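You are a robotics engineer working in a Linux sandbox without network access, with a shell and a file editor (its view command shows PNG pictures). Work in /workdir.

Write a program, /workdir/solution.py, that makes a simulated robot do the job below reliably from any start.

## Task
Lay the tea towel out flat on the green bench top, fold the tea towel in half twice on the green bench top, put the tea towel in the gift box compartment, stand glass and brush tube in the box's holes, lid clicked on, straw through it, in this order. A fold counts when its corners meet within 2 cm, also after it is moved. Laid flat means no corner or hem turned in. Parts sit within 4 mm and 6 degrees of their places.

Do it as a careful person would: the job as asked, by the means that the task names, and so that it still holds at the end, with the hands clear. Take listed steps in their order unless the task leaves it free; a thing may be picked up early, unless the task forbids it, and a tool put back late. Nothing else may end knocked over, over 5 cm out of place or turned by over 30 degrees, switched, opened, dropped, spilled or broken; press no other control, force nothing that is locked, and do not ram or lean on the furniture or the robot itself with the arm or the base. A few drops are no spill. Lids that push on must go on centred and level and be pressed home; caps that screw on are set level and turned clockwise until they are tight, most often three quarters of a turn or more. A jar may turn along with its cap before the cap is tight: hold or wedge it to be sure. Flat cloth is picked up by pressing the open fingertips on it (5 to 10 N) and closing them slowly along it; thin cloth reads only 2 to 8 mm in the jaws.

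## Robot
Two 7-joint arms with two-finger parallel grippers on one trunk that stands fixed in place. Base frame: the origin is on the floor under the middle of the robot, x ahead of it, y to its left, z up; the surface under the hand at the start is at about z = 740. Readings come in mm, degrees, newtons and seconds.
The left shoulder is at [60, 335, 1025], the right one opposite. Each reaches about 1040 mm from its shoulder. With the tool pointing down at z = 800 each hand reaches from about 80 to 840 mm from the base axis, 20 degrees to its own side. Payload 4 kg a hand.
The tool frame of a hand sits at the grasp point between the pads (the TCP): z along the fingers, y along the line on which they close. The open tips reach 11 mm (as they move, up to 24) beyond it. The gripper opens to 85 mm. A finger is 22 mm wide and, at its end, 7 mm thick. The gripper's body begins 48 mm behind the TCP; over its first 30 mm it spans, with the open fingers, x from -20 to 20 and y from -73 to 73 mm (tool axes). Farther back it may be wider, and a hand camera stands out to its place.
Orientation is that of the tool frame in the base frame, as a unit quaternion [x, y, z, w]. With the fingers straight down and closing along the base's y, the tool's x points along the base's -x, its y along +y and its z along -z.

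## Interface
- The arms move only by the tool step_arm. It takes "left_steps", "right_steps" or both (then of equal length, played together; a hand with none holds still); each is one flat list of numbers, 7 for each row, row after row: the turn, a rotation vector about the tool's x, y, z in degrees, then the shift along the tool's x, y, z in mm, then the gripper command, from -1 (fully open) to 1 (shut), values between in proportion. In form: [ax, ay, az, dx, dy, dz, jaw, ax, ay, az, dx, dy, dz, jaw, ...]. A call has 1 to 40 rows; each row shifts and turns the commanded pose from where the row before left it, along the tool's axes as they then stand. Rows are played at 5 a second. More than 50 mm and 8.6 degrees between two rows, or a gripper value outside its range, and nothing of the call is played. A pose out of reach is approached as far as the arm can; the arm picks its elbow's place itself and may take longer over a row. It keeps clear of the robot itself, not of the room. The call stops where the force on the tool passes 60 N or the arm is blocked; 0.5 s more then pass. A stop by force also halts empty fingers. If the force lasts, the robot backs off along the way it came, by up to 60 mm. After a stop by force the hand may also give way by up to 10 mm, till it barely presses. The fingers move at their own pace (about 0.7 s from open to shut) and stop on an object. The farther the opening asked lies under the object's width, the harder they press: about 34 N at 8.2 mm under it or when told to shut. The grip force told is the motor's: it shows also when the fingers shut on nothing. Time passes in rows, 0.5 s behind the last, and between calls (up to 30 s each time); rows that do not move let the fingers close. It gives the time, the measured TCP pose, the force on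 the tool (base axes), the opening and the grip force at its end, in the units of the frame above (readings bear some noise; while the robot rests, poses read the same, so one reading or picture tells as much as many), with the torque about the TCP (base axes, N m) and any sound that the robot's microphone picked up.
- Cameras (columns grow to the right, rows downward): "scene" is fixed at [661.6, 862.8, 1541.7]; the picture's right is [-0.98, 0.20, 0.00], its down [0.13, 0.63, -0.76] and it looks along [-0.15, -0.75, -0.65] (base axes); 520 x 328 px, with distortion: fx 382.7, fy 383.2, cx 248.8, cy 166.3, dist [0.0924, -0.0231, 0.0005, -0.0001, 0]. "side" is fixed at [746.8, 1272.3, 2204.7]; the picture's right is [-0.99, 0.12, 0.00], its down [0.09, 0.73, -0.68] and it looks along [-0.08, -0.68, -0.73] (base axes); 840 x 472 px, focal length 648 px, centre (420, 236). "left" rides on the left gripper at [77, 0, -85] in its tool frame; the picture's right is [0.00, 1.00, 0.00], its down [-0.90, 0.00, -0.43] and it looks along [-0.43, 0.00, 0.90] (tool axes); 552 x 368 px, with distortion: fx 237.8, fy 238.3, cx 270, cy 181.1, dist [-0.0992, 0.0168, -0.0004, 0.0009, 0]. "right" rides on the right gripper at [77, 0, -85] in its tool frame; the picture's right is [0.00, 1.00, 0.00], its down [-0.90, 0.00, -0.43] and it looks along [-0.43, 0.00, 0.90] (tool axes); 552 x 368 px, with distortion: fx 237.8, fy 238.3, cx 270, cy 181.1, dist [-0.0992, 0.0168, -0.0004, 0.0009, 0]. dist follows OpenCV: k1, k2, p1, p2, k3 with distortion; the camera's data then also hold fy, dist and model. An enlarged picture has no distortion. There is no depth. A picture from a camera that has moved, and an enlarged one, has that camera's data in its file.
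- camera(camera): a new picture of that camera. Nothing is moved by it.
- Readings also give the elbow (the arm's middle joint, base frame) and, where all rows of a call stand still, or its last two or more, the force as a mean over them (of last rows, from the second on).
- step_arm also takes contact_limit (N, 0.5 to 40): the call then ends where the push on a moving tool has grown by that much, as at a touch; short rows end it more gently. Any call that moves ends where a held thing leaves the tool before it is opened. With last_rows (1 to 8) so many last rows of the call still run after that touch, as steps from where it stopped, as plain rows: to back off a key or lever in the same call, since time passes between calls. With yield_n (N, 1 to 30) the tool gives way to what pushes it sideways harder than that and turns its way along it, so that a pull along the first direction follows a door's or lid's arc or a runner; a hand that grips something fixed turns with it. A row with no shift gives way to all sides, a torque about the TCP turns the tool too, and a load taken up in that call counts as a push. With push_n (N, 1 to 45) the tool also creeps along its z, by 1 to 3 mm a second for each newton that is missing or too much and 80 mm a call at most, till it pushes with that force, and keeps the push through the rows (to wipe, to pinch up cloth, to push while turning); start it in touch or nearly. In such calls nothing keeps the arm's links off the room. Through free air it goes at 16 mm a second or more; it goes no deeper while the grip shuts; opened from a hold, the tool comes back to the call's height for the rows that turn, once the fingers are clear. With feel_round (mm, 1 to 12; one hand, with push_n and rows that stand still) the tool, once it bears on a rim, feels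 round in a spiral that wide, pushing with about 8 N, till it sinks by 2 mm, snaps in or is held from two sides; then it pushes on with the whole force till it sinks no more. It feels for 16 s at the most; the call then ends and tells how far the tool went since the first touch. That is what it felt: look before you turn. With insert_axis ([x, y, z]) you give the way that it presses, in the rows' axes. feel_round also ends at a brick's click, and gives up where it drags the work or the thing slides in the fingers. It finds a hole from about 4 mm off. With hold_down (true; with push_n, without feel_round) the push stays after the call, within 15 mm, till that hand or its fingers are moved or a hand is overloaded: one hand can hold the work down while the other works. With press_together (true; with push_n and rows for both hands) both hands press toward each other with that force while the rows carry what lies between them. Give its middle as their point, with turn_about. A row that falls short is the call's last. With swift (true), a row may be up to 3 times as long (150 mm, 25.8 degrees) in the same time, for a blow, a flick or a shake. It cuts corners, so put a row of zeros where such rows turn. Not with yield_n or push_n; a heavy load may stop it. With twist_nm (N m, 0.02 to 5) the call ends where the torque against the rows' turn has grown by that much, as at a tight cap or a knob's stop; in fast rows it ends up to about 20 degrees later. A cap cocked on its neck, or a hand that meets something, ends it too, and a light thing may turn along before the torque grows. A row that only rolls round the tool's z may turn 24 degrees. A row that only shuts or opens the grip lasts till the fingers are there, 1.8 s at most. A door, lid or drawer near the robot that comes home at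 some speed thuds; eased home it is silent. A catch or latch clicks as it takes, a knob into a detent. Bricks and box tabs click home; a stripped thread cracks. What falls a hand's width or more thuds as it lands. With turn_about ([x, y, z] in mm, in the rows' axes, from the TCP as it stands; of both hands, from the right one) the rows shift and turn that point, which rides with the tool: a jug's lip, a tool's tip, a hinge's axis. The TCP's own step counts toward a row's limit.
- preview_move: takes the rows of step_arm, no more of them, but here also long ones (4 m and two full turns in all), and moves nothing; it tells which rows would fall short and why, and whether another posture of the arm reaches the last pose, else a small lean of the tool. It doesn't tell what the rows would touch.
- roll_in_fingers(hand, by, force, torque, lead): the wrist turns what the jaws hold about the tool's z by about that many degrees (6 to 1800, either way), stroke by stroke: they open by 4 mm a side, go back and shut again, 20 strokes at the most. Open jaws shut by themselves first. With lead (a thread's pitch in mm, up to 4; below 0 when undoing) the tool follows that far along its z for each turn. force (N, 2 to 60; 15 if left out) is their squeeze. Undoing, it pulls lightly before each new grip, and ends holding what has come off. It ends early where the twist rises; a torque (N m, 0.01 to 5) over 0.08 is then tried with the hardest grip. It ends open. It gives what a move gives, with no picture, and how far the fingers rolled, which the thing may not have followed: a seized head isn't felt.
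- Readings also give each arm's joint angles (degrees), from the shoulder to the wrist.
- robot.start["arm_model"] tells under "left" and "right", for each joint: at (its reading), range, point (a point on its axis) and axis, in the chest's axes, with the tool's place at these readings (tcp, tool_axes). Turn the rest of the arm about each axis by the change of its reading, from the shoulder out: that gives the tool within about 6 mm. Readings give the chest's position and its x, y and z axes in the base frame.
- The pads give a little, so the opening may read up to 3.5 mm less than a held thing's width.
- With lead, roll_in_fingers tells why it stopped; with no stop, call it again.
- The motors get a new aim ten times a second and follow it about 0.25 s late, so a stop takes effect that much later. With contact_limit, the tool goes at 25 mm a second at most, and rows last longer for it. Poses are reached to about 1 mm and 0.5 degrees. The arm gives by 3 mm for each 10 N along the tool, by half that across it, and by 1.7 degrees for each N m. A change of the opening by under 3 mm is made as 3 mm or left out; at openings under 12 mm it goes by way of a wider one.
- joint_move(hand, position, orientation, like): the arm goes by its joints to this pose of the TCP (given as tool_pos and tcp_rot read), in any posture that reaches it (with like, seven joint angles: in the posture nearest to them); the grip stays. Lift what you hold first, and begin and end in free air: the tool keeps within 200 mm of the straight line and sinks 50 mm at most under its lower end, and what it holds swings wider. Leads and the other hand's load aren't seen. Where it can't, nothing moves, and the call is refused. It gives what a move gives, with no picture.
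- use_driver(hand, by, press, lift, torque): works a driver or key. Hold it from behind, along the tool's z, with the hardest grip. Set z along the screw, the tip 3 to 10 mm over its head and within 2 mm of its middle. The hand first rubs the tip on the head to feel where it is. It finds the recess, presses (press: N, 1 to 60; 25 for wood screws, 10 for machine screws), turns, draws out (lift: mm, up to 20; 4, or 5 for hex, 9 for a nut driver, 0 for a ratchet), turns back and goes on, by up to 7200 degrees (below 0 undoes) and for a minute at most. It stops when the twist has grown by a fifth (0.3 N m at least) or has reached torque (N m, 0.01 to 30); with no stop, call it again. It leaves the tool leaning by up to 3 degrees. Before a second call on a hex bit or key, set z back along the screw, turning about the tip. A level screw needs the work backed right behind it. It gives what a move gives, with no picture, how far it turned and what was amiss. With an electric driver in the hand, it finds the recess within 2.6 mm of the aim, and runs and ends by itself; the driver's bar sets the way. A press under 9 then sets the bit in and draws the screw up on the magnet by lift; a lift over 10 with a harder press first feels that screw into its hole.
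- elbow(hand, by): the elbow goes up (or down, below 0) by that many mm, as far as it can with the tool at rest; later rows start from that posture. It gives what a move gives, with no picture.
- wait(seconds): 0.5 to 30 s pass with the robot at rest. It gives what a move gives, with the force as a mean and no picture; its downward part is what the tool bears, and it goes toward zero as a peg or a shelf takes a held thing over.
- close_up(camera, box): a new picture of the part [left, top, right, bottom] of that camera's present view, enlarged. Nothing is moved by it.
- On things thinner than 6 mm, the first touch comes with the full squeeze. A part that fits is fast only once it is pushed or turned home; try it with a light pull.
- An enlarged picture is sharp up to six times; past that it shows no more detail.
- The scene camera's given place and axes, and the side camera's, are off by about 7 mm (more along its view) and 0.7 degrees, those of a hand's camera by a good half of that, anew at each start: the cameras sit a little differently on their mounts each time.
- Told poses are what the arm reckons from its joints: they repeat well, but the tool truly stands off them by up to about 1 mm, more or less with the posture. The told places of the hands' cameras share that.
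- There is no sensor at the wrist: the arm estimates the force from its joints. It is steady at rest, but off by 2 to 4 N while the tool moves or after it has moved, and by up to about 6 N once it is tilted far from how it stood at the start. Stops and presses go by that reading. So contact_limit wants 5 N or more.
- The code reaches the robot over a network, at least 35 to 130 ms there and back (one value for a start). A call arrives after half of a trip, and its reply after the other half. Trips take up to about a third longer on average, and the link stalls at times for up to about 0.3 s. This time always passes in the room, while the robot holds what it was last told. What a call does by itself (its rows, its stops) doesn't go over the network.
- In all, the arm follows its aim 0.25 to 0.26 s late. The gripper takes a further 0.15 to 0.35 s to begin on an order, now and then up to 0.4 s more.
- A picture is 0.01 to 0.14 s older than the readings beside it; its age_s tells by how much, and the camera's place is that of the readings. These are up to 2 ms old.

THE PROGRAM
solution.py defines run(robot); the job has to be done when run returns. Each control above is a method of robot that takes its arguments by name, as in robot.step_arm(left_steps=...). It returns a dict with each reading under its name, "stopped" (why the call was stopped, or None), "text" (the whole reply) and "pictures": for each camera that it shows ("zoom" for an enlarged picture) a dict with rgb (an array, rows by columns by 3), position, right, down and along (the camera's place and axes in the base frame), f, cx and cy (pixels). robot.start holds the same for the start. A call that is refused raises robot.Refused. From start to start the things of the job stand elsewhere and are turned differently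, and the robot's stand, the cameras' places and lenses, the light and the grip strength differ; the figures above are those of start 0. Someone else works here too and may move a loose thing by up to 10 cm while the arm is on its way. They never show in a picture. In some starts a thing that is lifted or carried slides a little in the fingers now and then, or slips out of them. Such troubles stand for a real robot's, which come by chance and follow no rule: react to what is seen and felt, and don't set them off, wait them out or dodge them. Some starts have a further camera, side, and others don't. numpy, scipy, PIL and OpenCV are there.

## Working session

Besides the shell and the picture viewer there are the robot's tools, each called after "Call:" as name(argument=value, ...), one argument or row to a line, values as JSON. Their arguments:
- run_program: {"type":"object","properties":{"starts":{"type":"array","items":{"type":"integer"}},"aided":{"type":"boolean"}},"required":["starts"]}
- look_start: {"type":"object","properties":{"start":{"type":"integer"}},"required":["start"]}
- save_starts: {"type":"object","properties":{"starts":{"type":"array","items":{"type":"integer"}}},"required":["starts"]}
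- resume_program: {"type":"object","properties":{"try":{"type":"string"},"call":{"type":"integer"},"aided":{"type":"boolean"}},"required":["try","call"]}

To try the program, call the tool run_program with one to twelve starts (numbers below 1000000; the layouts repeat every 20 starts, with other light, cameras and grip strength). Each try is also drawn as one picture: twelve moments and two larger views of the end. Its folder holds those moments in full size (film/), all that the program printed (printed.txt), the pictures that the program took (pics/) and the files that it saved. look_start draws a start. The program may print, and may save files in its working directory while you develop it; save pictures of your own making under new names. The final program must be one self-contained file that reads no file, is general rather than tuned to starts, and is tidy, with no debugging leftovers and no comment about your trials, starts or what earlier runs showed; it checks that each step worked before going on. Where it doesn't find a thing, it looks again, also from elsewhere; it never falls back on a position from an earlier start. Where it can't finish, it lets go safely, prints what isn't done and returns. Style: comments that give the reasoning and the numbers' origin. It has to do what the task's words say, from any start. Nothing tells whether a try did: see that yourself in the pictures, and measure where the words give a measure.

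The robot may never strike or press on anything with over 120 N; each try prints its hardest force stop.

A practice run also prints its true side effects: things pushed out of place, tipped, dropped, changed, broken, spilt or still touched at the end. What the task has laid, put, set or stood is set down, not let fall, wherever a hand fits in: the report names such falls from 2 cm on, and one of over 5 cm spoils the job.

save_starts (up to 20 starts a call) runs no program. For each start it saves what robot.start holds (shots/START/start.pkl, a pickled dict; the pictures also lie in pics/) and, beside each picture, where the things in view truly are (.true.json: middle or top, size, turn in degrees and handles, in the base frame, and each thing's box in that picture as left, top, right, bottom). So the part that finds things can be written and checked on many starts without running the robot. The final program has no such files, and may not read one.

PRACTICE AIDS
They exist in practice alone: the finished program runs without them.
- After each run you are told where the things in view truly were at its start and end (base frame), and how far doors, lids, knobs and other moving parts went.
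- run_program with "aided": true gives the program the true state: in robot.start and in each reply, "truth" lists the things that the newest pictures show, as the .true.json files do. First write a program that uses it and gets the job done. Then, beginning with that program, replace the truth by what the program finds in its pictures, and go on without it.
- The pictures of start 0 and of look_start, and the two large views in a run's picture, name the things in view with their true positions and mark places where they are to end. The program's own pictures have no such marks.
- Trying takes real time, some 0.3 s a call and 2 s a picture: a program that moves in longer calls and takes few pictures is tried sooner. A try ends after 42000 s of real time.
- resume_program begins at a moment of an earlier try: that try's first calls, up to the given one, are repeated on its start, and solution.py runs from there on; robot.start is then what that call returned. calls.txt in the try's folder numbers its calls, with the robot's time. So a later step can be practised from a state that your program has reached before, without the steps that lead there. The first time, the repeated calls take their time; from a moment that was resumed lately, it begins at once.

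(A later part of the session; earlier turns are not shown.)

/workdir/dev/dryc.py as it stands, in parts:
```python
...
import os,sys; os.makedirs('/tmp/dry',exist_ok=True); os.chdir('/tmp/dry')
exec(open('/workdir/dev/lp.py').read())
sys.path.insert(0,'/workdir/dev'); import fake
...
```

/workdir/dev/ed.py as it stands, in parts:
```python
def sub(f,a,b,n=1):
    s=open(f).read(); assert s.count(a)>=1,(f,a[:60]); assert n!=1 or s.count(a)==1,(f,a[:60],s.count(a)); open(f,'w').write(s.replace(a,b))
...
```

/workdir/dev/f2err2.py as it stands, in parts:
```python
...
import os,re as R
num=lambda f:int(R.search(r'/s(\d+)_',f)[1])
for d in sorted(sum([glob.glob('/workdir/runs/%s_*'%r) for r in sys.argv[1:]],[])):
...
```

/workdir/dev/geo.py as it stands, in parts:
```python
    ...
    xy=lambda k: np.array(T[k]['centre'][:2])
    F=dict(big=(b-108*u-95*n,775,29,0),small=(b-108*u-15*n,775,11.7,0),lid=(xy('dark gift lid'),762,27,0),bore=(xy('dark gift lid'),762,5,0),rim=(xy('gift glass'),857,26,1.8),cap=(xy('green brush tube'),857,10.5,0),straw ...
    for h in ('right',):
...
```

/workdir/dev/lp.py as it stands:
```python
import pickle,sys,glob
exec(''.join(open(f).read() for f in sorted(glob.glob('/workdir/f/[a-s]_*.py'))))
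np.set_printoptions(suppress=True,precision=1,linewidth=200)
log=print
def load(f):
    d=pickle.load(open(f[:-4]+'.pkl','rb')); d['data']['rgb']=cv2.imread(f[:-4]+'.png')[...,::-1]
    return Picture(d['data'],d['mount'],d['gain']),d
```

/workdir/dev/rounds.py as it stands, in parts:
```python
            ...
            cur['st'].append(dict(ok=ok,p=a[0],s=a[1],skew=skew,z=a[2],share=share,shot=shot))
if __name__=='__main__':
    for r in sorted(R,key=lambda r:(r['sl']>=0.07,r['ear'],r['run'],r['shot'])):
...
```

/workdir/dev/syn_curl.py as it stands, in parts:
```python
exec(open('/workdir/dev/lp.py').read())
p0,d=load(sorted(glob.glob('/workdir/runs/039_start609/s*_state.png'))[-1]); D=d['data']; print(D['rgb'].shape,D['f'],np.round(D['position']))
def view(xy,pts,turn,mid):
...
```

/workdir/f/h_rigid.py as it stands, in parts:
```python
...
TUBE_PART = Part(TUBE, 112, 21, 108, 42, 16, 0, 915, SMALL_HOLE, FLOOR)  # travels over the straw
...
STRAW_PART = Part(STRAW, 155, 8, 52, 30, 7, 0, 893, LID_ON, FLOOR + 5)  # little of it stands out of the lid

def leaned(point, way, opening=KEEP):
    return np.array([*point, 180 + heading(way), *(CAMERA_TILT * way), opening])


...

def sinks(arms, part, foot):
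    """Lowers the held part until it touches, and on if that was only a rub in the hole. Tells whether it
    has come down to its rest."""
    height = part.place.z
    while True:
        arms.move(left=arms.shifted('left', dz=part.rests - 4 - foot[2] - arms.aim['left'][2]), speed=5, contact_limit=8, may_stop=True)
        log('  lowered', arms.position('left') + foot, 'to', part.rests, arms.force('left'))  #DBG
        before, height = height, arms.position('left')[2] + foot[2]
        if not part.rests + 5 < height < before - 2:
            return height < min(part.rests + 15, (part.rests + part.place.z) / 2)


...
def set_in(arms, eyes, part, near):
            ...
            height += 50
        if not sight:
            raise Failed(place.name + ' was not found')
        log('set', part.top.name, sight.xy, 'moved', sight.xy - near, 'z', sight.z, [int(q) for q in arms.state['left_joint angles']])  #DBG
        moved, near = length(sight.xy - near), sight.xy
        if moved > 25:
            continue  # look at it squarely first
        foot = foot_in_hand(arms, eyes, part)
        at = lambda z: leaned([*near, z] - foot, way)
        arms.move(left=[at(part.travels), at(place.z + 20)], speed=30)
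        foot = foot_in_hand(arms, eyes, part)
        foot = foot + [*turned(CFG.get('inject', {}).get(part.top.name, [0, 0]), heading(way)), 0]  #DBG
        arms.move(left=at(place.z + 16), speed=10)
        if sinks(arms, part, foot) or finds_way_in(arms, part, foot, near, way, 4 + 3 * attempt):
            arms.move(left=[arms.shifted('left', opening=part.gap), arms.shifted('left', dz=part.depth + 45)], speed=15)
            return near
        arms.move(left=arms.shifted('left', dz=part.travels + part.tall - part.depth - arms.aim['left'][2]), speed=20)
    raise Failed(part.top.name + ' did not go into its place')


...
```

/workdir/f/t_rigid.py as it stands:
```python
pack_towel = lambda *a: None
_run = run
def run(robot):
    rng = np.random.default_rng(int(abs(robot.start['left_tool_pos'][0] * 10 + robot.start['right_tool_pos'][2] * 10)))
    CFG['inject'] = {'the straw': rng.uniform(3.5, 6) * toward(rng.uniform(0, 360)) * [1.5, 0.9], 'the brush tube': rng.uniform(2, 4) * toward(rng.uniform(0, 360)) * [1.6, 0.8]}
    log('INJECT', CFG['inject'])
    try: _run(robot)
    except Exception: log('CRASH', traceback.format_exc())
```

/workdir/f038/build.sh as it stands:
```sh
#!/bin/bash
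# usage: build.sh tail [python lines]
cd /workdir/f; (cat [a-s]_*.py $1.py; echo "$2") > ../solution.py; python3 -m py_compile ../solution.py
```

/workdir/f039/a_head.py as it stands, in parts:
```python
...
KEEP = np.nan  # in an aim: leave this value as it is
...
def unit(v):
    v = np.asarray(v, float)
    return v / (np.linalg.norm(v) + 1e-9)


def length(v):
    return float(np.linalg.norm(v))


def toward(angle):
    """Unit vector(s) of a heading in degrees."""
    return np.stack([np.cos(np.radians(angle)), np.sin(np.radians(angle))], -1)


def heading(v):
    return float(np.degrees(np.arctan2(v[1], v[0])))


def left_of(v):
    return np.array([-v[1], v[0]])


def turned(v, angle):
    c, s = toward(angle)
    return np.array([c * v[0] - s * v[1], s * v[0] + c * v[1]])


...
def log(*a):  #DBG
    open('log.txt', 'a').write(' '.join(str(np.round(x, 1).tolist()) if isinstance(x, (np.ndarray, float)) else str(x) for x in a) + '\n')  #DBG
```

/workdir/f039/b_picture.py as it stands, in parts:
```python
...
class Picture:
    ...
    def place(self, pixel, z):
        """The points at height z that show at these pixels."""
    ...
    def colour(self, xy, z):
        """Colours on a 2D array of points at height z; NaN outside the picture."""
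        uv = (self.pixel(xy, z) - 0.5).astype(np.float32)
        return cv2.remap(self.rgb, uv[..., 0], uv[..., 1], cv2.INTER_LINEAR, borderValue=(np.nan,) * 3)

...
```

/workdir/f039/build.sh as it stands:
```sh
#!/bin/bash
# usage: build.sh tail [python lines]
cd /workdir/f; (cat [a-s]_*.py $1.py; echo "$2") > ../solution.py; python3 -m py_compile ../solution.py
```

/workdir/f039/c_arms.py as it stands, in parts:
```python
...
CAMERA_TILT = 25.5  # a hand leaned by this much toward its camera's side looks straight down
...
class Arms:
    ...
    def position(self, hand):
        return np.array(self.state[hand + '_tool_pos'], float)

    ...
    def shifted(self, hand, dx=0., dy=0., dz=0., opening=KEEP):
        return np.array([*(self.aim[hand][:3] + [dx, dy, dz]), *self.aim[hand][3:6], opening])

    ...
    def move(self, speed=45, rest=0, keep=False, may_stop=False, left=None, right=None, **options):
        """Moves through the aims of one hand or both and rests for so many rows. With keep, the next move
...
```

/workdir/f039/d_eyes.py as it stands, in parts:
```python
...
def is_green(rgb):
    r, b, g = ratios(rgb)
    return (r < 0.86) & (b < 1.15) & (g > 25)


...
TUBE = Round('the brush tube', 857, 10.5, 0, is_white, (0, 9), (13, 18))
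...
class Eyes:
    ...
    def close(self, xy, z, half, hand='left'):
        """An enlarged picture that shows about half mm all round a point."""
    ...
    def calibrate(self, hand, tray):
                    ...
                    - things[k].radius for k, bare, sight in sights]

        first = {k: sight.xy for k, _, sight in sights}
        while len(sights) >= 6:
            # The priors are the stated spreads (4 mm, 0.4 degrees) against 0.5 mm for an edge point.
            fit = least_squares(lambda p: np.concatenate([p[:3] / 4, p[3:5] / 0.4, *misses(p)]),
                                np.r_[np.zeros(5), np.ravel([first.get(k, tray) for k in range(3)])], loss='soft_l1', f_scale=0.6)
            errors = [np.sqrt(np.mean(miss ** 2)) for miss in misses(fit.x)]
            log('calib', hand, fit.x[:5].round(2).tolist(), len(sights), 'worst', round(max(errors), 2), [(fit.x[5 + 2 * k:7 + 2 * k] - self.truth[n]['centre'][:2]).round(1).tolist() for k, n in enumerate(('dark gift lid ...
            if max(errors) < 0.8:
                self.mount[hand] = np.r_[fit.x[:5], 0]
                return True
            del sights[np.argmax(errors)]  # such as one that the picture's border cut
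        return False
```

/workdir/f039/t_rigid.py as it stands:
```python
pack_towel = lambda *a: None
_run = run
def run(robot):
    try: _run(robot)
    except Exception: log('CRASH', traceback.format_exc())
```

```bash
cd /workdir; for s in 604 602 612 613 610 614; do echo "=== $s"; grep -v -E "^(calib|survey|  grip|CHECK the glass|LID|  press|  touch|  File|    |LOST)" runs/040_start$s/log.txt | sed -n '/INJECT/p; /^pick the brush/,$p' | sed -E 's/array//g; s/TEXT the left tool went since the first touch/went/; s/ +/ /g; s/ to 7[0-9.]+//; s/ z [78][0-9.]+ \[.*//' | grep -v -E "the lid|8[45][0-9]\.[0-9]\] to" | tr '\n' '|' | tr -d ',' | cut -c1-2300; echo; done
```

```text
=== 604
INJECT {'the straw': ([ 6.25565827 -2.23117376]) 'the brush tube': ([-0.9238807  2.88290387])}|pick the brush tube [363.8 -171.5] [0.2 0.3 859.8] [[364.0 -173.0]]|set the brush tube [590.7 129.1] moved [0.9 0.4]| in hand [0.7 0.2 0.0] w 20.5 [([-0.1 -0.2 -1.2] 0)]| in hand [1.0 0.2 0.0] w 20.5 [([-0.4 -0.5 -1.0] 0)]| lowered [590.7 129.8 745.0] [0.1 -0.7 3.3]|CHECK the brush tube [-2.5 -0.1] 857.4 [([588.0 128.0 800.0] 0)]| in hand [1.0 2.6 2.7] w 54.7 [([0.1 1.1 1.3] 1)]| in hand [0.2 1.7 2.2] w 54.7 [([0.0 0.6 1.3] 1)]| TEXT heard: snap|pick the straw [365.1 -115.6] [-0.4 1.1 911.3] [[365.0 -117.0]]|set the straw [515.3 102.5] moved [0.1 0.4]| straw [(([ 0.4 -0.6 -1.1]) 0)]| straw [(([ 0.3 -0.7 -0.8]) 0)]| lowered [515.5 102.1 864.5] [0.0 -0.8 1.4]| lowered [516.0 98.2 864.5] [0.0 0.2 0.7]| lowered [514.7 106.1 864.2] [0.3 -1.0 2.6]| lowered [518.7 102.5 864.2] [-2.2 -2.4 2.7]| lowered [510.9 103.1 864.2] [0.4 0.0 1.0]| lowered [518.8 105.2 863.8] [0.6 -1.0 1.2]| lowered [511.4 100.4 863.9] [0.9 -1.2 1.9]| lowered [517.7 94.2 863.5] [-0.3 -0.9 0.8]| lowered [513.8 110.7 863.0] [-0.9 0.9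 0.8]| lowered [519.5 97.1 862.7] [0.2 -0.4 1.0]| lowered [519.9 96.9 862.3] [0.1 -0.8 2.1]| lowered [510.2 109.1 745.9] [0.5 0.7 0.8]|CHECK straw 1.0 [([413.0 169.0 744.0] 90)]||

=== 602
INJECT {'the straw': ([0.76559204 3.9106416 ]) 'the brush tube': ([ 4.3422448  -2.16921063])}|pick the brush tube [298.8 -92.0] [-0.2 -0.0 857.6] [[299.0 -91.0]]|set the brush tube [552.5 -9.3] moved [-0.1 0.9]| in hand [-0.6 0.3 0.0] w 20.5 [([-0.6 3.0 -0.2] 3)]| in hand [-0.3 -1.3 0.0] w 20.0 [([-1.9 5.5 -0.2] 6)]| lowered [552.0 -9.3 770.1] [-2.4 0.3 1.7]| went: [0.6 1.4 -1.2]| felt [0.2 1.5 768.8] [-0.4 -2.6 8.8]| lowered [553.2 -6.2 769.1] [1.3 -0.2 3.4]|set the brush tube [552.8 4.1] moved [0.3 13.4]| in hand [0.1 -1.5 0.0] w 20.0 [([-1.5 7.0 0.7] 7)]| in hand [-0.1 -1.5 0.0] w 20.0 [([-1.6 7.0 0.6] 7)]| lowered [552.6 3.5 770.1] [-0.5 -2.9 2.5]| went: [-4.4 -4.5 -0.9]| felt [-4.6 -4.8 769.0] [2.5 -3.9 9.6]| lowered [548.7 -0.8 768.9] [-0.2 -1.7 3.3]|set the brush tube [549.9 12.1] moved [-2.9 7.9]| in hand [-0.2 -0.8 0.0] w 20.0 [([-1.0 7.0 -0.6] 7)]| in hand [-0.1 -1.1 0.0] w 20.0 [([-1.1 7.9 0.5] 8)]| lowered [550.6 11.9 769.9] [-2.9 -1.6 1.7]| went: [-3.3 -6.1 -1.4]| felt [-2.5 -6.3 768.5] [2.6 -1.6 9.4]| lowered [546.5 5.9 768.8] [0.3 -0.2 4.0]| SET FAILED the brush tube did not go into its place [298.8 -92.0]|<run_path>.Failed: the brush tube was not found||

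=== 612
INJECT {'the straw': ([-3.63868602 -3.16102307]) 'the brush tube': ([1.78053257 1.36586688])}|pick the brush tube [302.1 -199.7] [0.0 0.4 857.4] [[302.0 -199.0]]|set the brush tube [510.3 89.7] moved [1.5 -0.5]| in hand [0.6 -3.7 0.0] w 20.4 [([0.7 0.0 -1.4] 0)]| in hand [0.5 -0.7 0.0] w 20.4 [([-0.3 0.6 -1.0] 0)]| lowered [510.5 89.6 744.6] [0.5 1.6 1.3]|CHECK the brush tube [-1.1 0.6] 855.7 [([509.0 91.0 800.0] 0)]| in hand [-0.1 0.5 1.4] w 54.8 [([-0.1 1.7 0.3] 1)]| in hand [0.2 1.0 1.3] w 54.8 [([-0.2 1.7 0.5] 1)]| TEXT heard: snap|pick the straw [299.9 -143.6] [-0.0 0.6 911.2] [[299.0 -143.0]]|set the straw [434.6 63.9] moved [0.4 -0.3]| straw [(([1.  0.1 0.1]) 1)]| straw [(([0.  0.8 0.1]) 0)]| lowered [435.0 64.1 864.9] [1.7 1.2 0.2]| lowered [435.3 60.2 865.1] [0.7 0.9 0.4]| lowered [433.9 67.6 865.1] [0.3 1.6 1.1]| lowered [438.8 62.3 864.8] [1.6 0.3 1.3]| lowered [430.2 65.3 748.6] [1.5 1.0 0.4]|CHECK straw 0.0 [([433.0 66.0 827.0] 1)]|DONE 157.5 real 668|FINAL 266|

=== 613
INJECT {'the straw': ([4.99288027 1.30147782]) 'the brush tube': ([-1.17360804 -2.83632546])}|pick the brush tube [317.0 -102.1] [0.4 -0.0 858.4] [[316.0 -101.0]]|set the brush tube [589.0 163.5] moved [1.0 0.5]| in hand [0.2 -0.6 0.0] w 20.3 [([-0.2 -0.3 1.0] 1)]| in hand [-0.4 1.6 0.0] w 20.3 [([-0.8 0.1 0.5] 0)]| lowered [588.0 163.5 768.9] [1.2 1.2 0.8]| STOP stopped in row 3 (left hand): it sank and bears again or is held from two sides; the commanded pose is now the measured one| went: [-0.9 -0.5 -25.5]| felt [-1.7 -0.3 743.2] [2.3 -0.9 2.2]| lowered [587.4 163.1 743.2] [0.7 -0.3 7.1]|CHECK the brush tube [0.9 -0.6] 857.4 [([589.0 163.0 800.0] 0)]| in hand [-0.4 0.2 1.4] w 54.9 [([-0.5 -0.2 -0.2] 0)]| in hand [0.1 0.8 1.2] w 54.9 [([-0.8 1.4 -0.6] 0)]| TEXT heard: snap|pick the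 straw [315.3 -46.3] [-0.1 1.0 913.6] [[315.0 -45.0]]|set the straw [513.0 183.0] moved [0.6 0.2]| straw [(([-0.3 0.6 -0.4]) 0)]| straw [(([-1.  0.3 -0.8]) 0)]| lowered [512.8 182.2 865.3] [2.8 -1.8 1.8]| lowered [514.2 179.9 865.3] [0.6 0.8 1.0]| lowered [512.3 186.7 865.5] [1.6 -0.4 1.1]| lowered [516.9 182.0 865.2] [1.8 -0.9 2.1]| lowered [509.1 184.0 865.5] [2.5 -0.4 1.7]| lowered [516.3 185.3 865.3] [1.5 -0.6 3.2]| lowered [509.3 181.0 865.4] [1.4 0.2 1.9]| lowered [514.8 174.9 749.1] [0.4 1.7 2.8]|CHECK straw 0.1 [([511.0 182.0 826.0] 0)]|DONE 177.5 real 895|FINAL 269|

=== 610
INJECT {'the straw': ([-1.34450185 -4.92074917]) 'the brush tube': ([-4.86130842 -1.51231262])}|pick the brush tube [308.4 -159.7] [0.0 -0.5 856.9] [[307.0 -158.0]]|set the brush tube [535.3 -34.6] moved [2.1 0.2]| in hand [0.9 0.8 0.0] w 20.4 [([-0.7 2.2 -0.3] 1)]| in hand [0.6 0.5 0.0] w 20.4 [([0.0 2.3 -0.2] 0)]| lowered [534.9 -34.7 770.1] [0.1 0.3 0.3]| STOP stopped in row 3 (left hand): it sank and bears again or is held from two sides; the commanded pose is now the measured one| went: [-3.0 4.8 -26.0]| felt [-3.3 4.5 744.2] [0.3 -0.2 -0.6]| lowered [532.2 -30.3 744.2] [-0.7 1.5 5.9]|CHECK the brush tube [-0.8 1.4] 855.9 [([533.0 -32.0 800.0] 0)]| in hand [0.9 -0.3 -0.4] w 54.8 [([0.2 0.7 -0.2] 0)]| in hand [1.1 -0.4 -1.0] w 54.8 [([-0.2 0.8 -0.5] 0)]| TEXT heard: snap|pick the straw [307.0 -103.5] [-0.4 0.4 908.6] [[305.0 -102.0]]|set the straw [456.9 -26.6] moved [0.5 0.6]| straw [(([-0.6 0.9 -0.6]) 0)]| straw [(([-0.3 1.  -0.6]) 0)]| lowered [456.7 -26.8 864.5] [-0.3 1.2 1.2]| lowered [458.3 -31.3 864.6] [1.4 0.7 0.7]| lowered [455.5 -22.0 864.6] [0.3 0.8 1.0]| lowered [460.6 -28.1 864.6] [0.9 0.4 1.6]| lowered [453.6 -25.2 864.4] [-0.3 0.4 0.7]| lowered [459.6 -23.2 864.7] [0.2 0.2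 -0.6]| lowered [454.1 -30.0 864.5] [0.7 0.1 0.5]| lowered [458.6 -34.2 864.5] [0.5 0.5 0.8]| lowered [454.7 -19.2 864.4] [0.4 0.9 1.3]| lowered [461.8 -31.0 864.4] [0.6 0.4 1.5]| lowered [453.1 -20.6 864.5] [0.6 0.0 0.4]| lowered [459.0 -20.3 864.2] [0.2 0.1 2.1]| lowered [453.4 -32.8 750.3] [-0.6 1.4 2.0]|CHECK straw 0.0 [([453.0 -25.0 827.0] 2)]|DONE 186.3 real 874|FINAL 258|

=== 614
INJECT {'the straw': ([1.89652286 3.49381302]) 'the brush tube': ([-0.30350945 -2.49435756])}|pick the brush tube [320.2 -168.2] [-0.1 -0.2 859.1] [[319.0 -170.0]]|set the brush tube [640.9 -85.4] moved [1.4 -0.0]| in hand [1.1 0.8 0.0] w 20.4 [([0.9 -1.0 0.1] 0)]| in hand [0.6 0.9 0.0] w 20.4 [([0.1 -1.6 -0.7] 0)]| lowered [641.4 -85.1 770.0] [1.4 0.3 0.5]| STOP stopped in row 3 (left hand): it sank and bears again or is held from two sides; the commanded pose is now the measured one| went: [-4.4 -2.0 -26.0]| felt [-4.1 -1.8 744.1] [0.7 1.9 -0.9]| lowered [636.8 -87.3 744.1] [-0.5 2.9 3.7]|CHECK the brush tube [-1.2 0.1] 856.7 [([639.0 -87.0 800.0] 0)]| in hand [1.2 0.1 1.2] w 54.8 [([0.6 -1.0 -0.6] 0)]| in hand [1.4 0.1 0.8] w 54.8 [([0.8 -1.5 -0.5] 0)]| TEXT heard: snap| SHORT [('left' ([712.1 -52.3 924.8]) ([713. -54. 941. 149. 22. -13. 26.]) [20.4 52.8 -24.4 54.8 24.9 51.5 -12.0])]|pick the straw [315.7 -112.0] [-0.1 1.1 912.7] [[315.0 -113.0]]|set the straw [713.0 -53.4] moved [0.0 0.6]| straw [(([ 0.8 -0.4 0. ]) 0)]| straw [(([ 1.1 -1.6 0.2]) 0)]| lowered [713.9 -53.0 749.0] [2.1 0.9 4.0]|CHECK straw 0.0 [([711.0 -55.0 826.0] 0)]|DONE 165.1 real 756|FINAL 277|
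```

```bash
cd /workdir; cat > dev/footv.py <<'E'
exec(open('/workdir/dev/lp.py').read())
import re as R
num=lambda f:int(R.search(r'/s(\d+)_',f)[1])
def items(pat):
    for d in sorted(glob.glob('/workdir/runs/'+pat)):
        for f in sorted(glob.glob(d+'/s*_hand.png'),key=num):
            p,dd=load(f); a=dd['aim']['left']; T=dd['truth']
            for name,part in (('short steel straw',STRAW_PART),('green brush tube',TUBE_PART)):
                if name in T and length(np.array(T[name]['centre'][:2])-a[:2])<15 and abs(T[name]['centre'][2]+part.tall/2-part.depth-a[2])<8:
                    yield f,p,dd,a,part,T[name]
if __name__=='__main__':
    tiles=[]
    for pat in sys.argv[2:]:
        for f,p,dd,a,part,t in items(pat):
            if part.top.name.split()[-1]!=sys.argv[1]: continue
            way=unit(a[4:6]); z=a[2]+part.depth-part.tall
            u=np.arange(30,-30,-.25); v=np.arange(16,-16,-.25)
            g=a[:2]+u[:,None,None]*way+v[None,:,None]*left_of(way)
            im=np.nan_to_num(p.colour(g,z)).clip(0,255).astype(np.uint8)[...,::-1].copy()
            cv2.putText(im,f.split('start')[1][:3]+' %d'%t['tilt'],(2,12),0,.45,(0,255,255)); im[120,:8]=255; tiles.append(im)
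    while len(tiles)%12: tiles.append(tiles[0]*0)
    cv2.imwrite('/tmp/m.png',np.vstack([np.hstack(tiles[i:i+12]) for i in range(0,len(tiles),12)]))
E
python3 dev/footv.py straw '039_*' '040_*'
```

```text
(no output)
```

View /tmp/m.png

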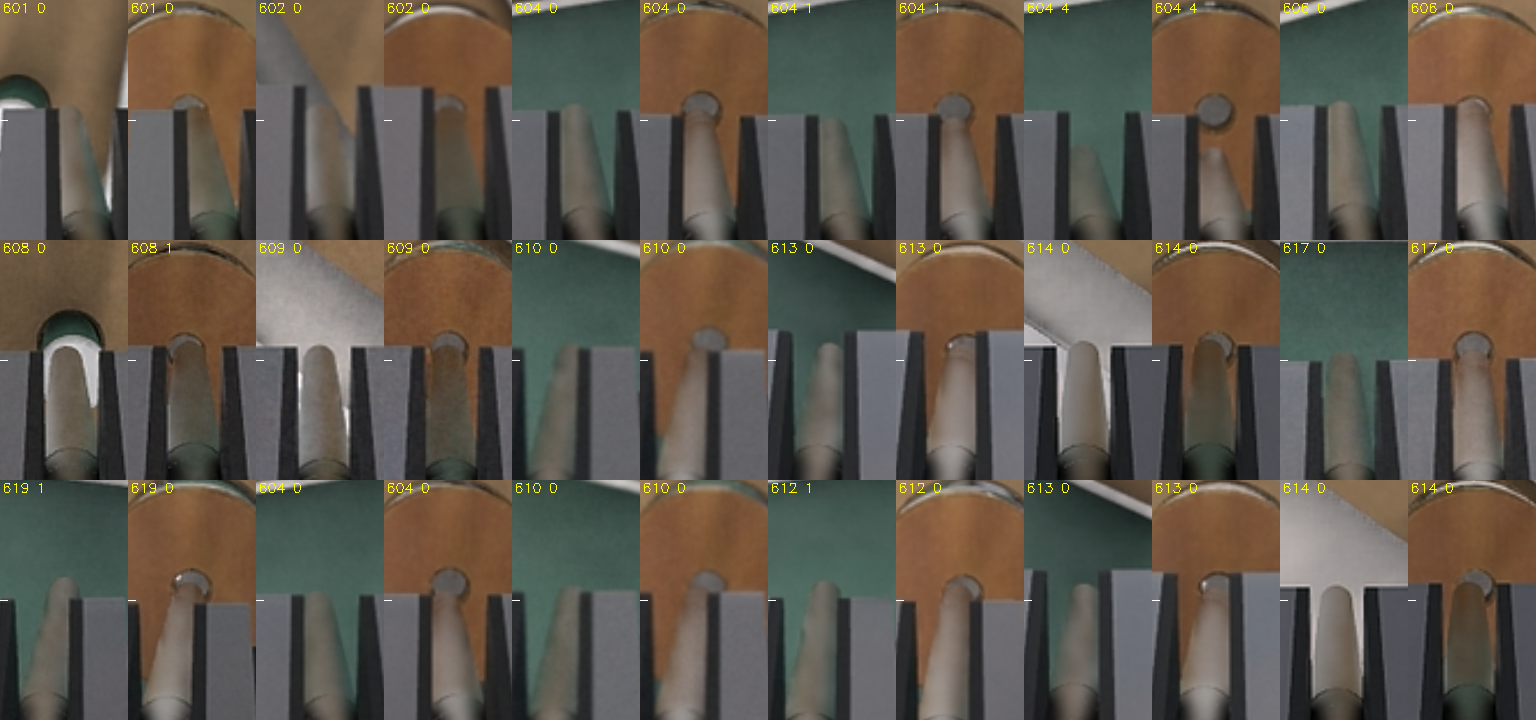

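```bash
cd /workdir; python3 dev/footv.py tube '039_*' '040_*'; cat > dev/footm.py <<'E'
exec(open('/workdir/dev/footv.py').read().split("if __name__")[0])
for pat in sys.argv[1:]:
    last=None
    for f,p,dd,a,part,t in items(pat):
        if part is not TUBE_PART: continue
        way=unit(a[4:6]); z=a[2]+part.depth-part.tall
        if z>830: continue
        ahead=np.arange(-12,32,.5)
        g=a[:2]+ahead[:,None,None]*way+np.array([-2,0,2])[:,None]*left_of(way)
        c=p.colour(g,z).mean(1); green=is_green(c)
        i=green.argmax(); j=i+(~green[i:]).argmax()
        print(f.split('runs/')[1][:12],'tilt',t['tilt'],'centre',round((np.array(t['centre'][:2])-a[:2])@way,1),'first',ahead[i],'edge',ahead[j],'colour',c[j-6].round(),c[j+5].round())
E
python3 dev/footm.py '02[89]_*' '039_*' '040_*'
```

```text
028_start302 tilt 0 centre 1.2 first -10.0 edge 10.5 colour [46. 70. 59.] [73. 59. 44.]
028_start303 tilt 0 centre -0.7 first -8.0 edge 10.0 colour [45. 70. 59.] [50. 48. 46.]
028_start304 tilt 0 centre 0.7 first -7.5 edge 12.0 colour [ 67. 101.  84.] [134. 108.  80.]
028_start305 tilt 0 centre -0.9 first -5.5 edge 11.0 colour [58. 87. 73.] [115.  94.  69.]
028_start306 tilt 1 centre -0.2 first -11.0 edge 9.5 colour [60. 90. 74.] [46. 44. 41.]
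028_start307 tilt 0 centre 1.7 first -4.5 edge 12.5 colour [ 83. 121. 102.] [145. 112.  84.]
028_start309 tilt 0 centre 1.3 first -12.0 edge 11.0 colour [48. 76. 63.] [71. 58. 44.]
028_start310 tilt 0 centre -1.1 first -12.0 edge 10.0 colour [58. 87. 72.] [49. 46. 43.]
028_start312 tilt 1 centre -0.5 first -12.0 edge 11.0 colour [62. 94. 78.] [64. 53. 41.]
028_start314 tilt 0 centre 1.6 first -5.0 edge 10.5 colour [42. 66. 55.] [71. 61. 51.]
028_start315 tilt 0 centre 1.0 first -6.5 edge 10.5 colour [45. 70. 59.] [47. 45. 43.]
029_start402 tilt 1 centre 0.8 first -8.5 edge 12.0 colour [43. 67. 55.] [100.  82.  60.]
029_start404 tilt 0 centre 1.0 first -6.5 edge 11.5 colour [ 74. 109.  93.] [150. 119.  88.]
029_start405 tilt 0 centre 0.3 first -12.0 edge 10.5 colour [61. 92. 78.] [75. 63. 50.]
029_start408 tilt 0 centre 1.1 first -12.0 edge 10.5 colour [47. 70. 58.] [76. 64. 53.]
029_start410 tilt 0 centre 0.6 first -8.5 edge 11.5 colour [54. 82. 66.] [96. 81. 59.]
029_start413 tilt 0 centre 0.8 first -8.5 edge 10.5 colour [ 67. 100.  84.] [55. 53. 51.]
029_start415 tilt 0 centre -0.2 first -9.0 edge 10.5 colour [44. 69. 58.] [50. 47. 44.]
029_start417 tilt 0 centre 1.0 first -9.0 edge 10.0 colour [65. 94. 79.] [46. 43. 41.]
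029_start418 tilt 0 centre 1.3 first -12.0 edge 11.5 colour [55. 83. 69.] [79. 66. 50.]
029_start419 tilt 0 centre -1.6 first -12.0 edge 10.0 colour [61. 92. 78.] [51. 45. 39.]
039_start601 tilt 0 centre 1.1 first -9.5 edge 10.0 colour [60. 90. 74.] [98. 80. 58.]
039_start602 tilt 0 centre -0.5 first -7.0 edge 11.5 colour [52. 79. 67.] [92. 73. 53.]
039_start604 tilt 0 centre 1.6 first -7.5 edge 11.5 colour [58. 87. 73.] [92. 73. 51.]
039_start606 tilt 0 centre 0.6 first -9.5 edge 9.5 colour [ 67. 100.  85.] [47. 45. 44.]
039_start608 tilt 0 centre 1.6 first -8.0 edge 10.0 colour [48. 72. 60.] [52. 44. 37.]
039_start609 tilt 0 centre -0.5 first -12.0 edge 10.0 colour [56. 88. 74.] [39. 36. 35.]
039_start610 tilt 0 centre -0.9 first -12.0 edge 11.0 colour [64. 97. 82.] [59. 51. 42.]
039_start612 tilt 4 centre -4.5 first -12.0 edge 2.5 colour [58. 85. 70.] [50. 47. 44.]
039_start613 tilt 2 centre -2.6 first -7.5 edge 7.5 colour [ 73. 107.  92.] [62. 59. 58.]
039_start614 tilt 0 centre 0.5 first -9.0 edge 10.0 colour [58. 87. 74.] [70. 67. 65.]
039_start617 tilt 0 centre 1.3 first -10.5 edge 10.5 colour [66. 99. 84.] [52. 50. 48.]
039_start619 tilt 1 centre -0.3 first -12.0 edge 9.0 colour [56. 85. 70.] [48. 47. 45.]
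040_start602 tilt 6 centre -5.8 first -9.5 edge 0.0 colour [52. 79. 66.] [48. 44. 41.]
040_start602 tilt 7 centre -7.2 first -9.5 edge -2.0 colour [52. 78. 64.] [60. 55. 53.]
040_start602 tilt 8 centre -8.0 first -10.5 edge -5.0 colour [51. 75. 62.] [53. 45. 38.]
040_start604 tilt 0 centre 0.4 first -9.0 edge 10.0 colour [61. 89. 74.] [76. 62. 48.]
040_start610 tilt 0 centre -2.3 first -12.0 edge 10.0 colour [58. 89. 74.] [43. 41. 37.]
040_start612 tilt 0 centre -0.6 first -12.0 edge 11.5 colour [ 65. 100.  82.] [100.  80.  58.]
040_start613 tilt 0 centre -0.2 first -9.0 edge 10.5 colour [ 77. 115.  97.] [158. 126.  94.]
040_start614 tilt 0 centre 1.3 first -9.0 edge 11.0 colour [42. 66. 56.] [76. 62. 47.]
```

View /tmp/m.png

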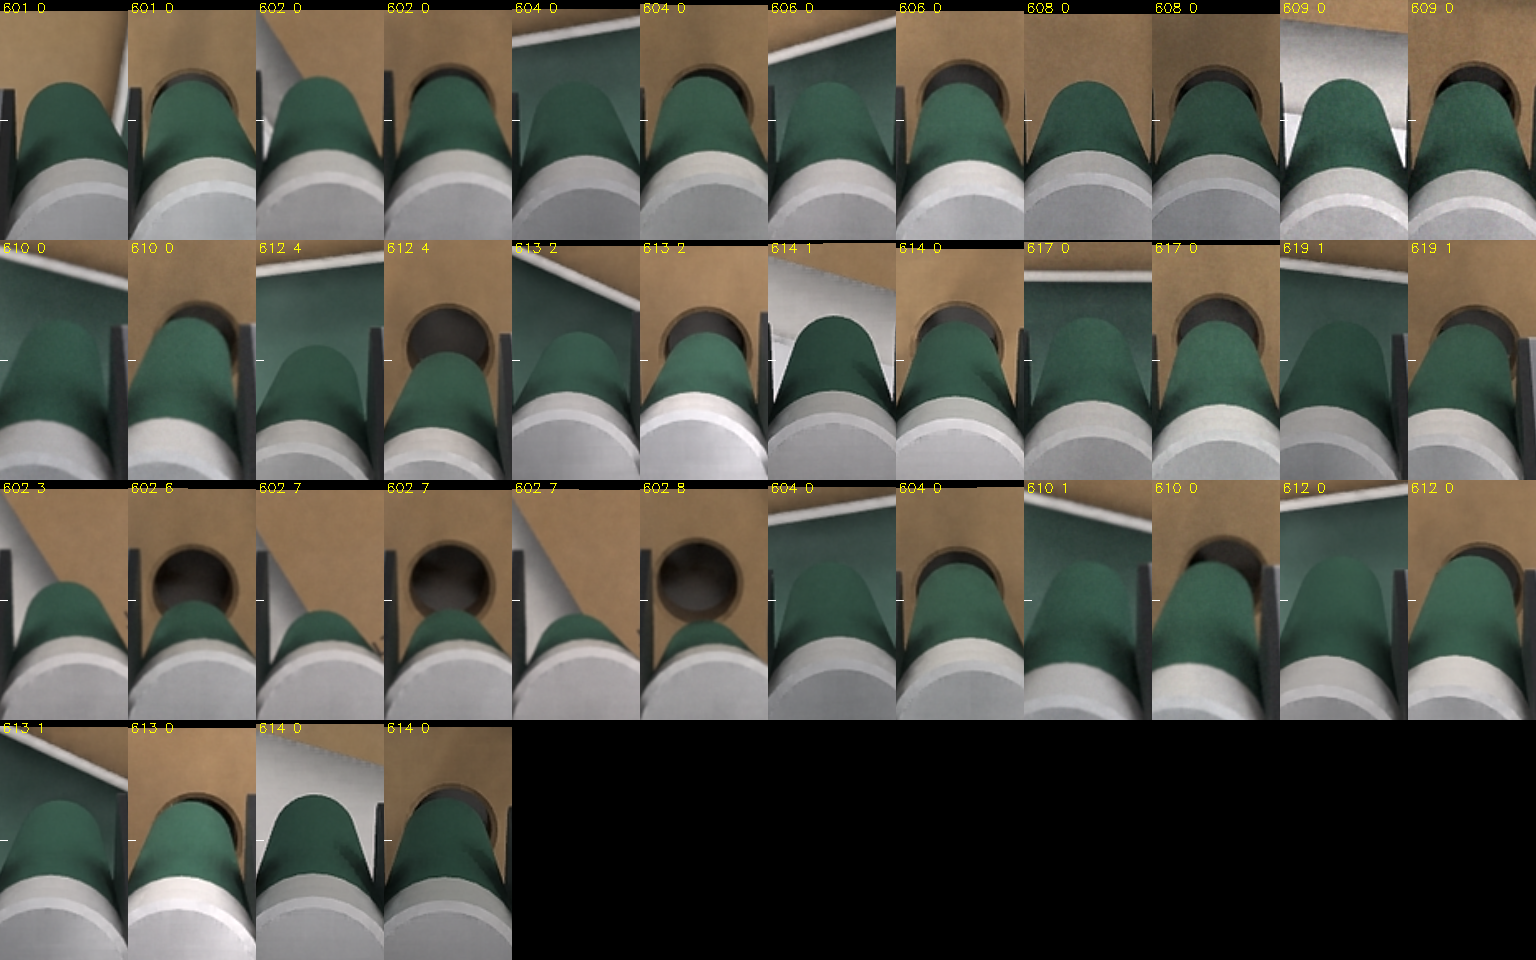

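```bash
cd /workdir; cat > /tmp/e.py <<'E'
exec(open('/workdir/dev/ed.py').read())
f='/workdir/f/h_rigid.py'
sub(f,"""def leaned(point, way, opening=KEEP):
    return np.array([*point, 180 + heading(way), *(CAMERA_TILT * way), opening])
""","""def leaned(point, way, opening=KEEP, more=0):
    return np.array([*point, 180 + heading(way), *((CAMERA_TILT + more) * way), opening])
""")
sub(f,"def sinks(",'''def tube_swing(arms, eyes, foot, way):
    """The tube is held by its cap and may swing in the jaws. Over the brown insert, the front edge of
    its green foot tells by how many degrees it hangs back."""
    point, ahead = arms.position('left') + foot, np.arange(-12, 26, 0.5)
    strip = point[:2] + ahead[:, None, None] * way + np.array([-2, 0, 2])[:, None] * left_of(way)
    CFG['tag'] = 'foot'  #DBG
    green = is_green(eyes.close(point[:2], point[2], 35).colour(strip, point[2]).mean(1))
    back = TUBE.radius - max(ahead[green], default=ahead[0])
    log('  SWING', back, eyes.fresh.get('green brush tube', {}).get('tilt'))  #DBG
    return np.degrees(back / -foot[2]) if abs(back) > 2 else 0  # the look is good to 1 mm


def sinks(''')
sub(f,"""    height = part.place.z
    while True:
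        arms.move(left=arms.shifted('left', dz=part.rests - 4 - foot[2] - arms.aim['left'][2]), speed=5, contact_limit=8, may_stop=True)
""","""    height, speed = part.place.z, 2 if part is STRAW_PART else 5  # a stop comes late, and a knock tilts the straw
    while True:
        arms.move(left=arms.shifted('left', dz=part.rests - 4 - foot[2] - arms.aim['left'][2]), speed=speed, contact_limit=8, may_stop=True)
""")
sub(f,"""        at = lambda z: leaned([*near, z] - foot, way)
""","""        at = lambda z, more=0: leaned([*near, z] - foot, way, more=more)
""")
sub(f,"""        foot = foot + [*turned(CFG.get('inject', {}).get(part.top.name, [0, 0]), heading(way)), 0]  #DBG
        arms.move(left=at(place.z + 16), speed=10)
""","""        swing = tube_swing(arms, eyes, foot, way) if part is TUBE_PART else 0
        foot = foot + [*turned(CFG.get('inject', {}).get(part.top.name, [0, 0]), heading(way)), 0]  #DBG
        arms.move(left=at(place.z + 16, swing), speed=10)
""")
E
python3 /tmp/e.py; sed -n '/^def tube_swing/,/^def put_back/p' f/h_rigid.py | grep -v '#DBG'; python3 - <<'E'
exec(open('/workdir/dev/ed.py').read())
sub('/workdir/f/t_rigid.py',"""rng.uniform(3.5, 6) * toward(rng.uniform(0, 360)) * [1.5, 0.9], 'the brush tube': rng.uniform(2, 4) * toward(rng.uniform(0, 360)) * [1.6, 0.8]}""","""rng.uniform(3.5, 5) * toward(rng.uniform(0, 360))}""")
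E
f/build.sh t_rigid
```

```text
def tube_swing(arms, eyes, foot, way):
    """The tube is held by its cap and may swing in the jaws. Over the brown insert, the front edge of
    its green foot tells by how many degrees it hangs back."""
    point, ahead = arms.position('left') + foot, np.arange(-12, 26, 0.5)
    strip = point[:2] + ahead[:, None, None] * way + np.array([-2, 0, 2])[:, None] * left_of(way)
    green = is_green(eyes.close(point[:2], point[2], 35).colour(strip, point[2]).mean(1))
    back = TUBE.radius - max(ahead[green], default=ahead[0])
    return np.degrees(back / -foot[2]) if abs(back) > 2 else 0  # the look is good to 1 mm


def sinks(arms, part, foot):
    """Lowers the held part until it touches, and on if that was only a rub in the hole. Tells whether it
    has come down to its rest."""
    height, speed = part.place.z, 2 if part is STRAW_PART else 5  # a stop comes late, and a knock tilts the straw
    while True:
        arms.move(left=arms.shifted('left', dz=part.rests - 4 - foot[2] - arms.aim['left'][2]), speed=speed, contact_limit=8, may_stop=True)
        before, height = height, arms.position('left')[2] + foot[2]
        if not part.rests + 5 < height < before - 2:
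            return height < min(part.rests + 15, (part.rests + part.place.z) / 2)


# Steps of 4 mm, as the lid's bore takes the straw from 2.5 mm off; most of them along the fingers'
# way, in which the straw can tilt in the jaws.
HOPS = ((4, 0), (-4, 0), (2, 3.5), (-2, -3.5), (-2, 3.5), (2, -3.5), (8, 0), (-8, 0),
        (6, 3.5), (-6, -3.5), (-6, 3.5), (6, -3.5), (12, 0), (-12, 0))


def finds_way_in(arms, part, foot, near, way, spiral):
    """For a part that has landed beside its hole. The thin straw would stick on the lid and tilt if it
    were slid, so it is set down step by step; the others are felt in."""
    if part is not STRAW_PART:
        down = arms.rotation('left').inv().apply([0, 0, -1]).tolist()
        arms.move(left=arms.shifted('left'), rest=2, push_n=10, feel_round=spiral, insert_axis=down, may_stop=True)
        return sinks(arms, part, foot)
    for hop in HOPS:
        clear = max(arms.position('left')[2] + foot[2], part.place.z) + 6
        aim = leaned([*(near + turned(hop, heading(way))), clear] - foot, way)
        arms.move(left=[arms.lifted('left', aim[2]), aim], speed=6)
        if sinks(arms, part, foot):
            return True
    return False


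def set_in(arms, eyes, part, near):
    """Carries the held part to its place, lowers it in until it rests and lets go. Gives the place."""
    place = part.place
    for attempt in range(3):
        way = way_at(near)
        height = part.travels + part.tall - part.depth
        for search in (25, 150):
            # From this far back the held part does not hide the place.
            arms.move(left=leaned([*(near - (42 + place.radius) * way), height], way), speed=35)
            sight = find_round(eyes.close(near, place.z, search + place.radius), place, near, search)
            if sight:
                break
            height += 50
        if not sight:
            raise Failed(place.name + ' was not found')
        moved, near = length(sight.xy - near), sight.xy
        if moved > 25:
            continue  # look at it squarely first
        foot = foot_in_hand(arms, eyes, part)
        at = lambda z, more=0: leaned([*near, z] - foot, way, more=more)
        arms.move(left=[at(part.travels), at(place.z + 20)], speed=30)
        foot = foot_in_hand(arms, eyes, part)
        swing = tube_swing(arms, eyes, foot, way) if part is TUBE_PART else 0
        arms.move(left=at(place.z + 16, swing), speed=10)
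        if sinks(arms, part, foot) or finds_way_in(arms, part, foot, near, way, 4 + 3 * attempt):
            arms.move(left=[arms.shifted('left', opening=part.gap), arms.shifted('left', dz=part.depth + 45)], speed=15)
            return near
        arms.move(left=arms.shifted('left', dz=part.travels + part.tall - part.depth - arms.aim['left'][2]), speed=20)
    raise Failed(part.top.name + ' did not go into its place')


def put_back(arms, part, grip):
```

Call:
run_program(
  starts=[604,602,612,613],
  aided=true,
)

```text
start 604: the program ran to its end; ended at 165 s after 100 calls; force stops 0; side effects: none; picture: runs/041_start604/film.png
truly, at the start (base frame, mm): tea towel middle [502.0, 482.0, 760.0], its own corners [[609.0, 583.0, 765.0], [577.0, 494.0, 743.0], [408.0, 396.0, 741.0], [581.0, 525.0, 775.0]], 22% lying open; green bench top top [680.0, 280.0, 740.0], turned 90.0 degrees; gift box compartment top [653.0, -5.0, 744.0], turned -71.0 degrees; gift box middle [641.0, 29.0, 760.0], turned -71.0 degrees; gift glass middle [366.0, -47.0, 801.0], turned 89.0 degrees; short steel straw middle [365.0, -117.0, 822.0], turned 89.0 degrees; green brush tube middle [364.0, -173.0, 801.0], turned 89.0 degrees; dark gift lid middle [368.0, 35.0, 753.0], turned 89.0 degrees; narrow parts tray middle [366.0, -65.0, 754.0], turned -91.0 degrees
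truly, at the end (base frame, mm): tea towel middle [502.0, 482.0, 760.0], its own corners [[609.0, 583.0, 765.0], [577.0, 494.0, 743.0], [408.0, 396.0, 741.0], [581.0, 525.0, 775.0]], 22% lying open; green bench top top [680.0, 280.0, 740.0], turned 90.0 degrees; gift box compartment top [653.0, -5.0, 744.0], turned -71.0 degrees; gift box middle [641.0, 29.0, 760.0], turned -71.0 degrees; gift glass middle [516.0, 101.0, 800.0], turned 99.0 degrees; short steel straw middle [516.0, 102.0, 826.0], turned 88.0 degrees; green brush tube middle [592.0, 128.0, 800.0], turned 99.0 degrees; dark gift lid middle [516.0, 101.0, 857.0], turned 93.0 degrees; narrow parts tray middle [366.0, -65.0, 754.0], turned -91.0 degrees
The gift box is packed.

start 602: the program ran to its end; ended at 52 s after 32 calls; force stops 0; side effects: none; picture: runs/041_start602/film.png
truly, at the start (base frame, mm): tea towel middle [440.0, 440.0, 765.0], its own corners [[537.0, 543.0, 748.0], [520.0, 448.0, 742.0], [348.0, 357.0, 741.0], [416.0, 488.0, 788.0]], 19% lying open; green bench top top [630.0, 280.0, 740.0], turned 90.0 degrees; gift box compartment top [649.0, 102.0, 744.0], turned 43.0 degrees; gift box middle [623.0, 77.0, 760.0], turned 43.0 degrees; gift glass middle [305.0, 35.0, 801.0], turned 87.0 degrees; short steel straw middle [301.0, -35.0, 822.0], turned 87.0 degrees; green brush tube middle [299.0, -91.0, 801.0], turned 87.0 degrees; dark gift lid middle [309.0, 117.0, 753.0], turned 87.0 degrees; narrow parts tray middle [304.0, 17.0, 754.0], turned -93.0 degrees
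truly, at the end (base frame, mm): tea towel middle [440.0, 440.0, 765.0], its own corners [[537.0, 543.0, 748.0], [520.0, 448.0, 742.0], [348.0, 357.0, 741.0], [416.0, 488.0, 788.0]], 19% lying open; green bench top top [630.0, 280.0, 740.0], turned 90.0 degrees; gift box compartment top [649.0, 102.0, 744.0], turned 43.0 degrees; gift box middle [623.0, 77.0, 760.0], turned 43.0 degrees; gift glass middle [305.0, 35.0, 801.0], turned 87.0 degrees; short steel straw middle [301.0, -35.0, 822.0], turned 87.0 degrees; green brush tube middle [299.0, -91.0, 801.0], turned 87.0 degrees; dark gift lid middle [309.0, 117.0, 753.0], turned 87.0 degrees; narrow parts tray middle [304.0, 17.0, 754.0], turned -93.0 degrees
Stopped: the glass was not found. Not done: the glass in its hole; the brush tube in its hole; the lid on the glass; the straw through the lid.

start 612: the program ran to its end; ended at 220 s after 129 calls; force stops 0; side effects: none; picture: runs/041_start612/film.png
truly, at the start (base frame, mm): tea towel middle [459.0, 380.0, 762.0], its own corners [[592.0, 455.0, 757.0], [560.0, 375.0, 743.0], [359.0, 328.0, 741.0], [433.0, 436.0, 763.0]], 23% lying open; green bench top top [630.0, 230.0, 740.0], turned 90.0 degrees; gift box compartment top [568.0, -44.0, 744.0], turned -72.0 degrees; gift box middle [557.0, -10.0, 760.0], turned -72.0 degrees; gift glass middle [297.0, -73.0, 801.0], turned 92.0 degrees; short steel straw middle [299.0, -143.0, 822.0], turned 92.0 degrees; green brush tube middle [302.0, -199.0, 801.0], turned 92.0 degrees; dark gift lid middle [293.0, 9.0, 753.0], turned 92.0 degrees; narrow parts tray middle [297.0, -91.0, 754.0], turned -88.0 degrees
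truly, at the end (base frame, mm): tea towel middle [459.0, 380.0, 762.0], its own corners [[592.0, 455.0, 757.0], [560.0, 375.0, 743.0], [359.0, 328.0, 741.0], [433.0, 436.0, 763.0]], 23% lying open; green bench top top [630.0, 230.0, 740.0], turned 90.0 degrees; gift box compartment top [569.0, -43.0, 744.0], turned -72.0 degrees; gift box middle [558.0, -9.0, 760.0], turned -72.0 degrees; gift glass middle [434.0, 67.0, 800.0], turned 100.0 degrees; short steel straw middle [434.0, 65.0, 827.0], turned 86.0 degrees; green brush tube middle [511.0, 92.0, 800.0], turned 102.0 degrees; dark gift lid middle [434.0, 67.0, 855.0], turned 109.0 degrees; narrow parts tray middle [298.0, -91.0, 754.0], turned -88.0 degrees
The gift box is packed.

start 613: the program ran to its end; ended at 170 s after 104 calls; force stops 0; side effects: none; picture: runs/041_start613/film.png
truly, at the start (base frame, mm): tea towel middle [399.0, 420.0, 763.0], its own corners [[456.0, 535.0, 741.0], [484.0, 442.0, 741.0], [306.0, 312.0, 742.0], [442.0, 476.0, 784.0]], 22% lying open; green bench top top [630.0, 280.0, 740.0], turned 90.0 degrees; gift box compartment top [566.0, 19.0, 744.0], turned -104.0 degrees; gift box middle [575.0, 54.0, 760.0], turned -104.0 degrees; gift glass middle [313.0, 25.0, 801.0], turned 92.0 degrees; short steel straw middle [315.0, -45.0, 822.0], turned 92.0 degrees; green brush tube middle [316.0, -101.0, 801.0], turned 92.0 degrees; dark gift lid middle [311.0, 107.0, 753.0], turned 92.0 degrees; narrow parts tray middle [314.0, 7.0, 754.0], turned -88.0 degrees
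truly, at the end (base frame, mm): tea towel middle [399.0, 420.0, 763.0], its own corners [[456.0, 535.0, 741.0], [484.0, 442.0, 741.0], [306.0, 312.0, 742.0], [442.0, 476.0, 784.0]], 22% lying open; green bench top top [630.0, 280.0, 740.0], turned 90.0 degrees; gift box compartment top [566.0, 19.0, 744.0], turned -105.0 degrees; gift box middle [575.0, 54.0, 760.0], turned -105.0 degrees; gift glass middle [510.0, 185.0, 800.0], turned 108.0 degrees; short steel straw middle [509.0, 185.0, 826.0], turned 102.0 degrees; green brush tube middle [588.0, 164.0, 800.0], turned 100.0 degrees; dark gift lid middle [510.0, 184.0, 857.0], turned 108.0 degrees; narrow parts tray middle [314.0, 7.0, 754.0], turned -88.0 degrees
The gift box is packed.
```

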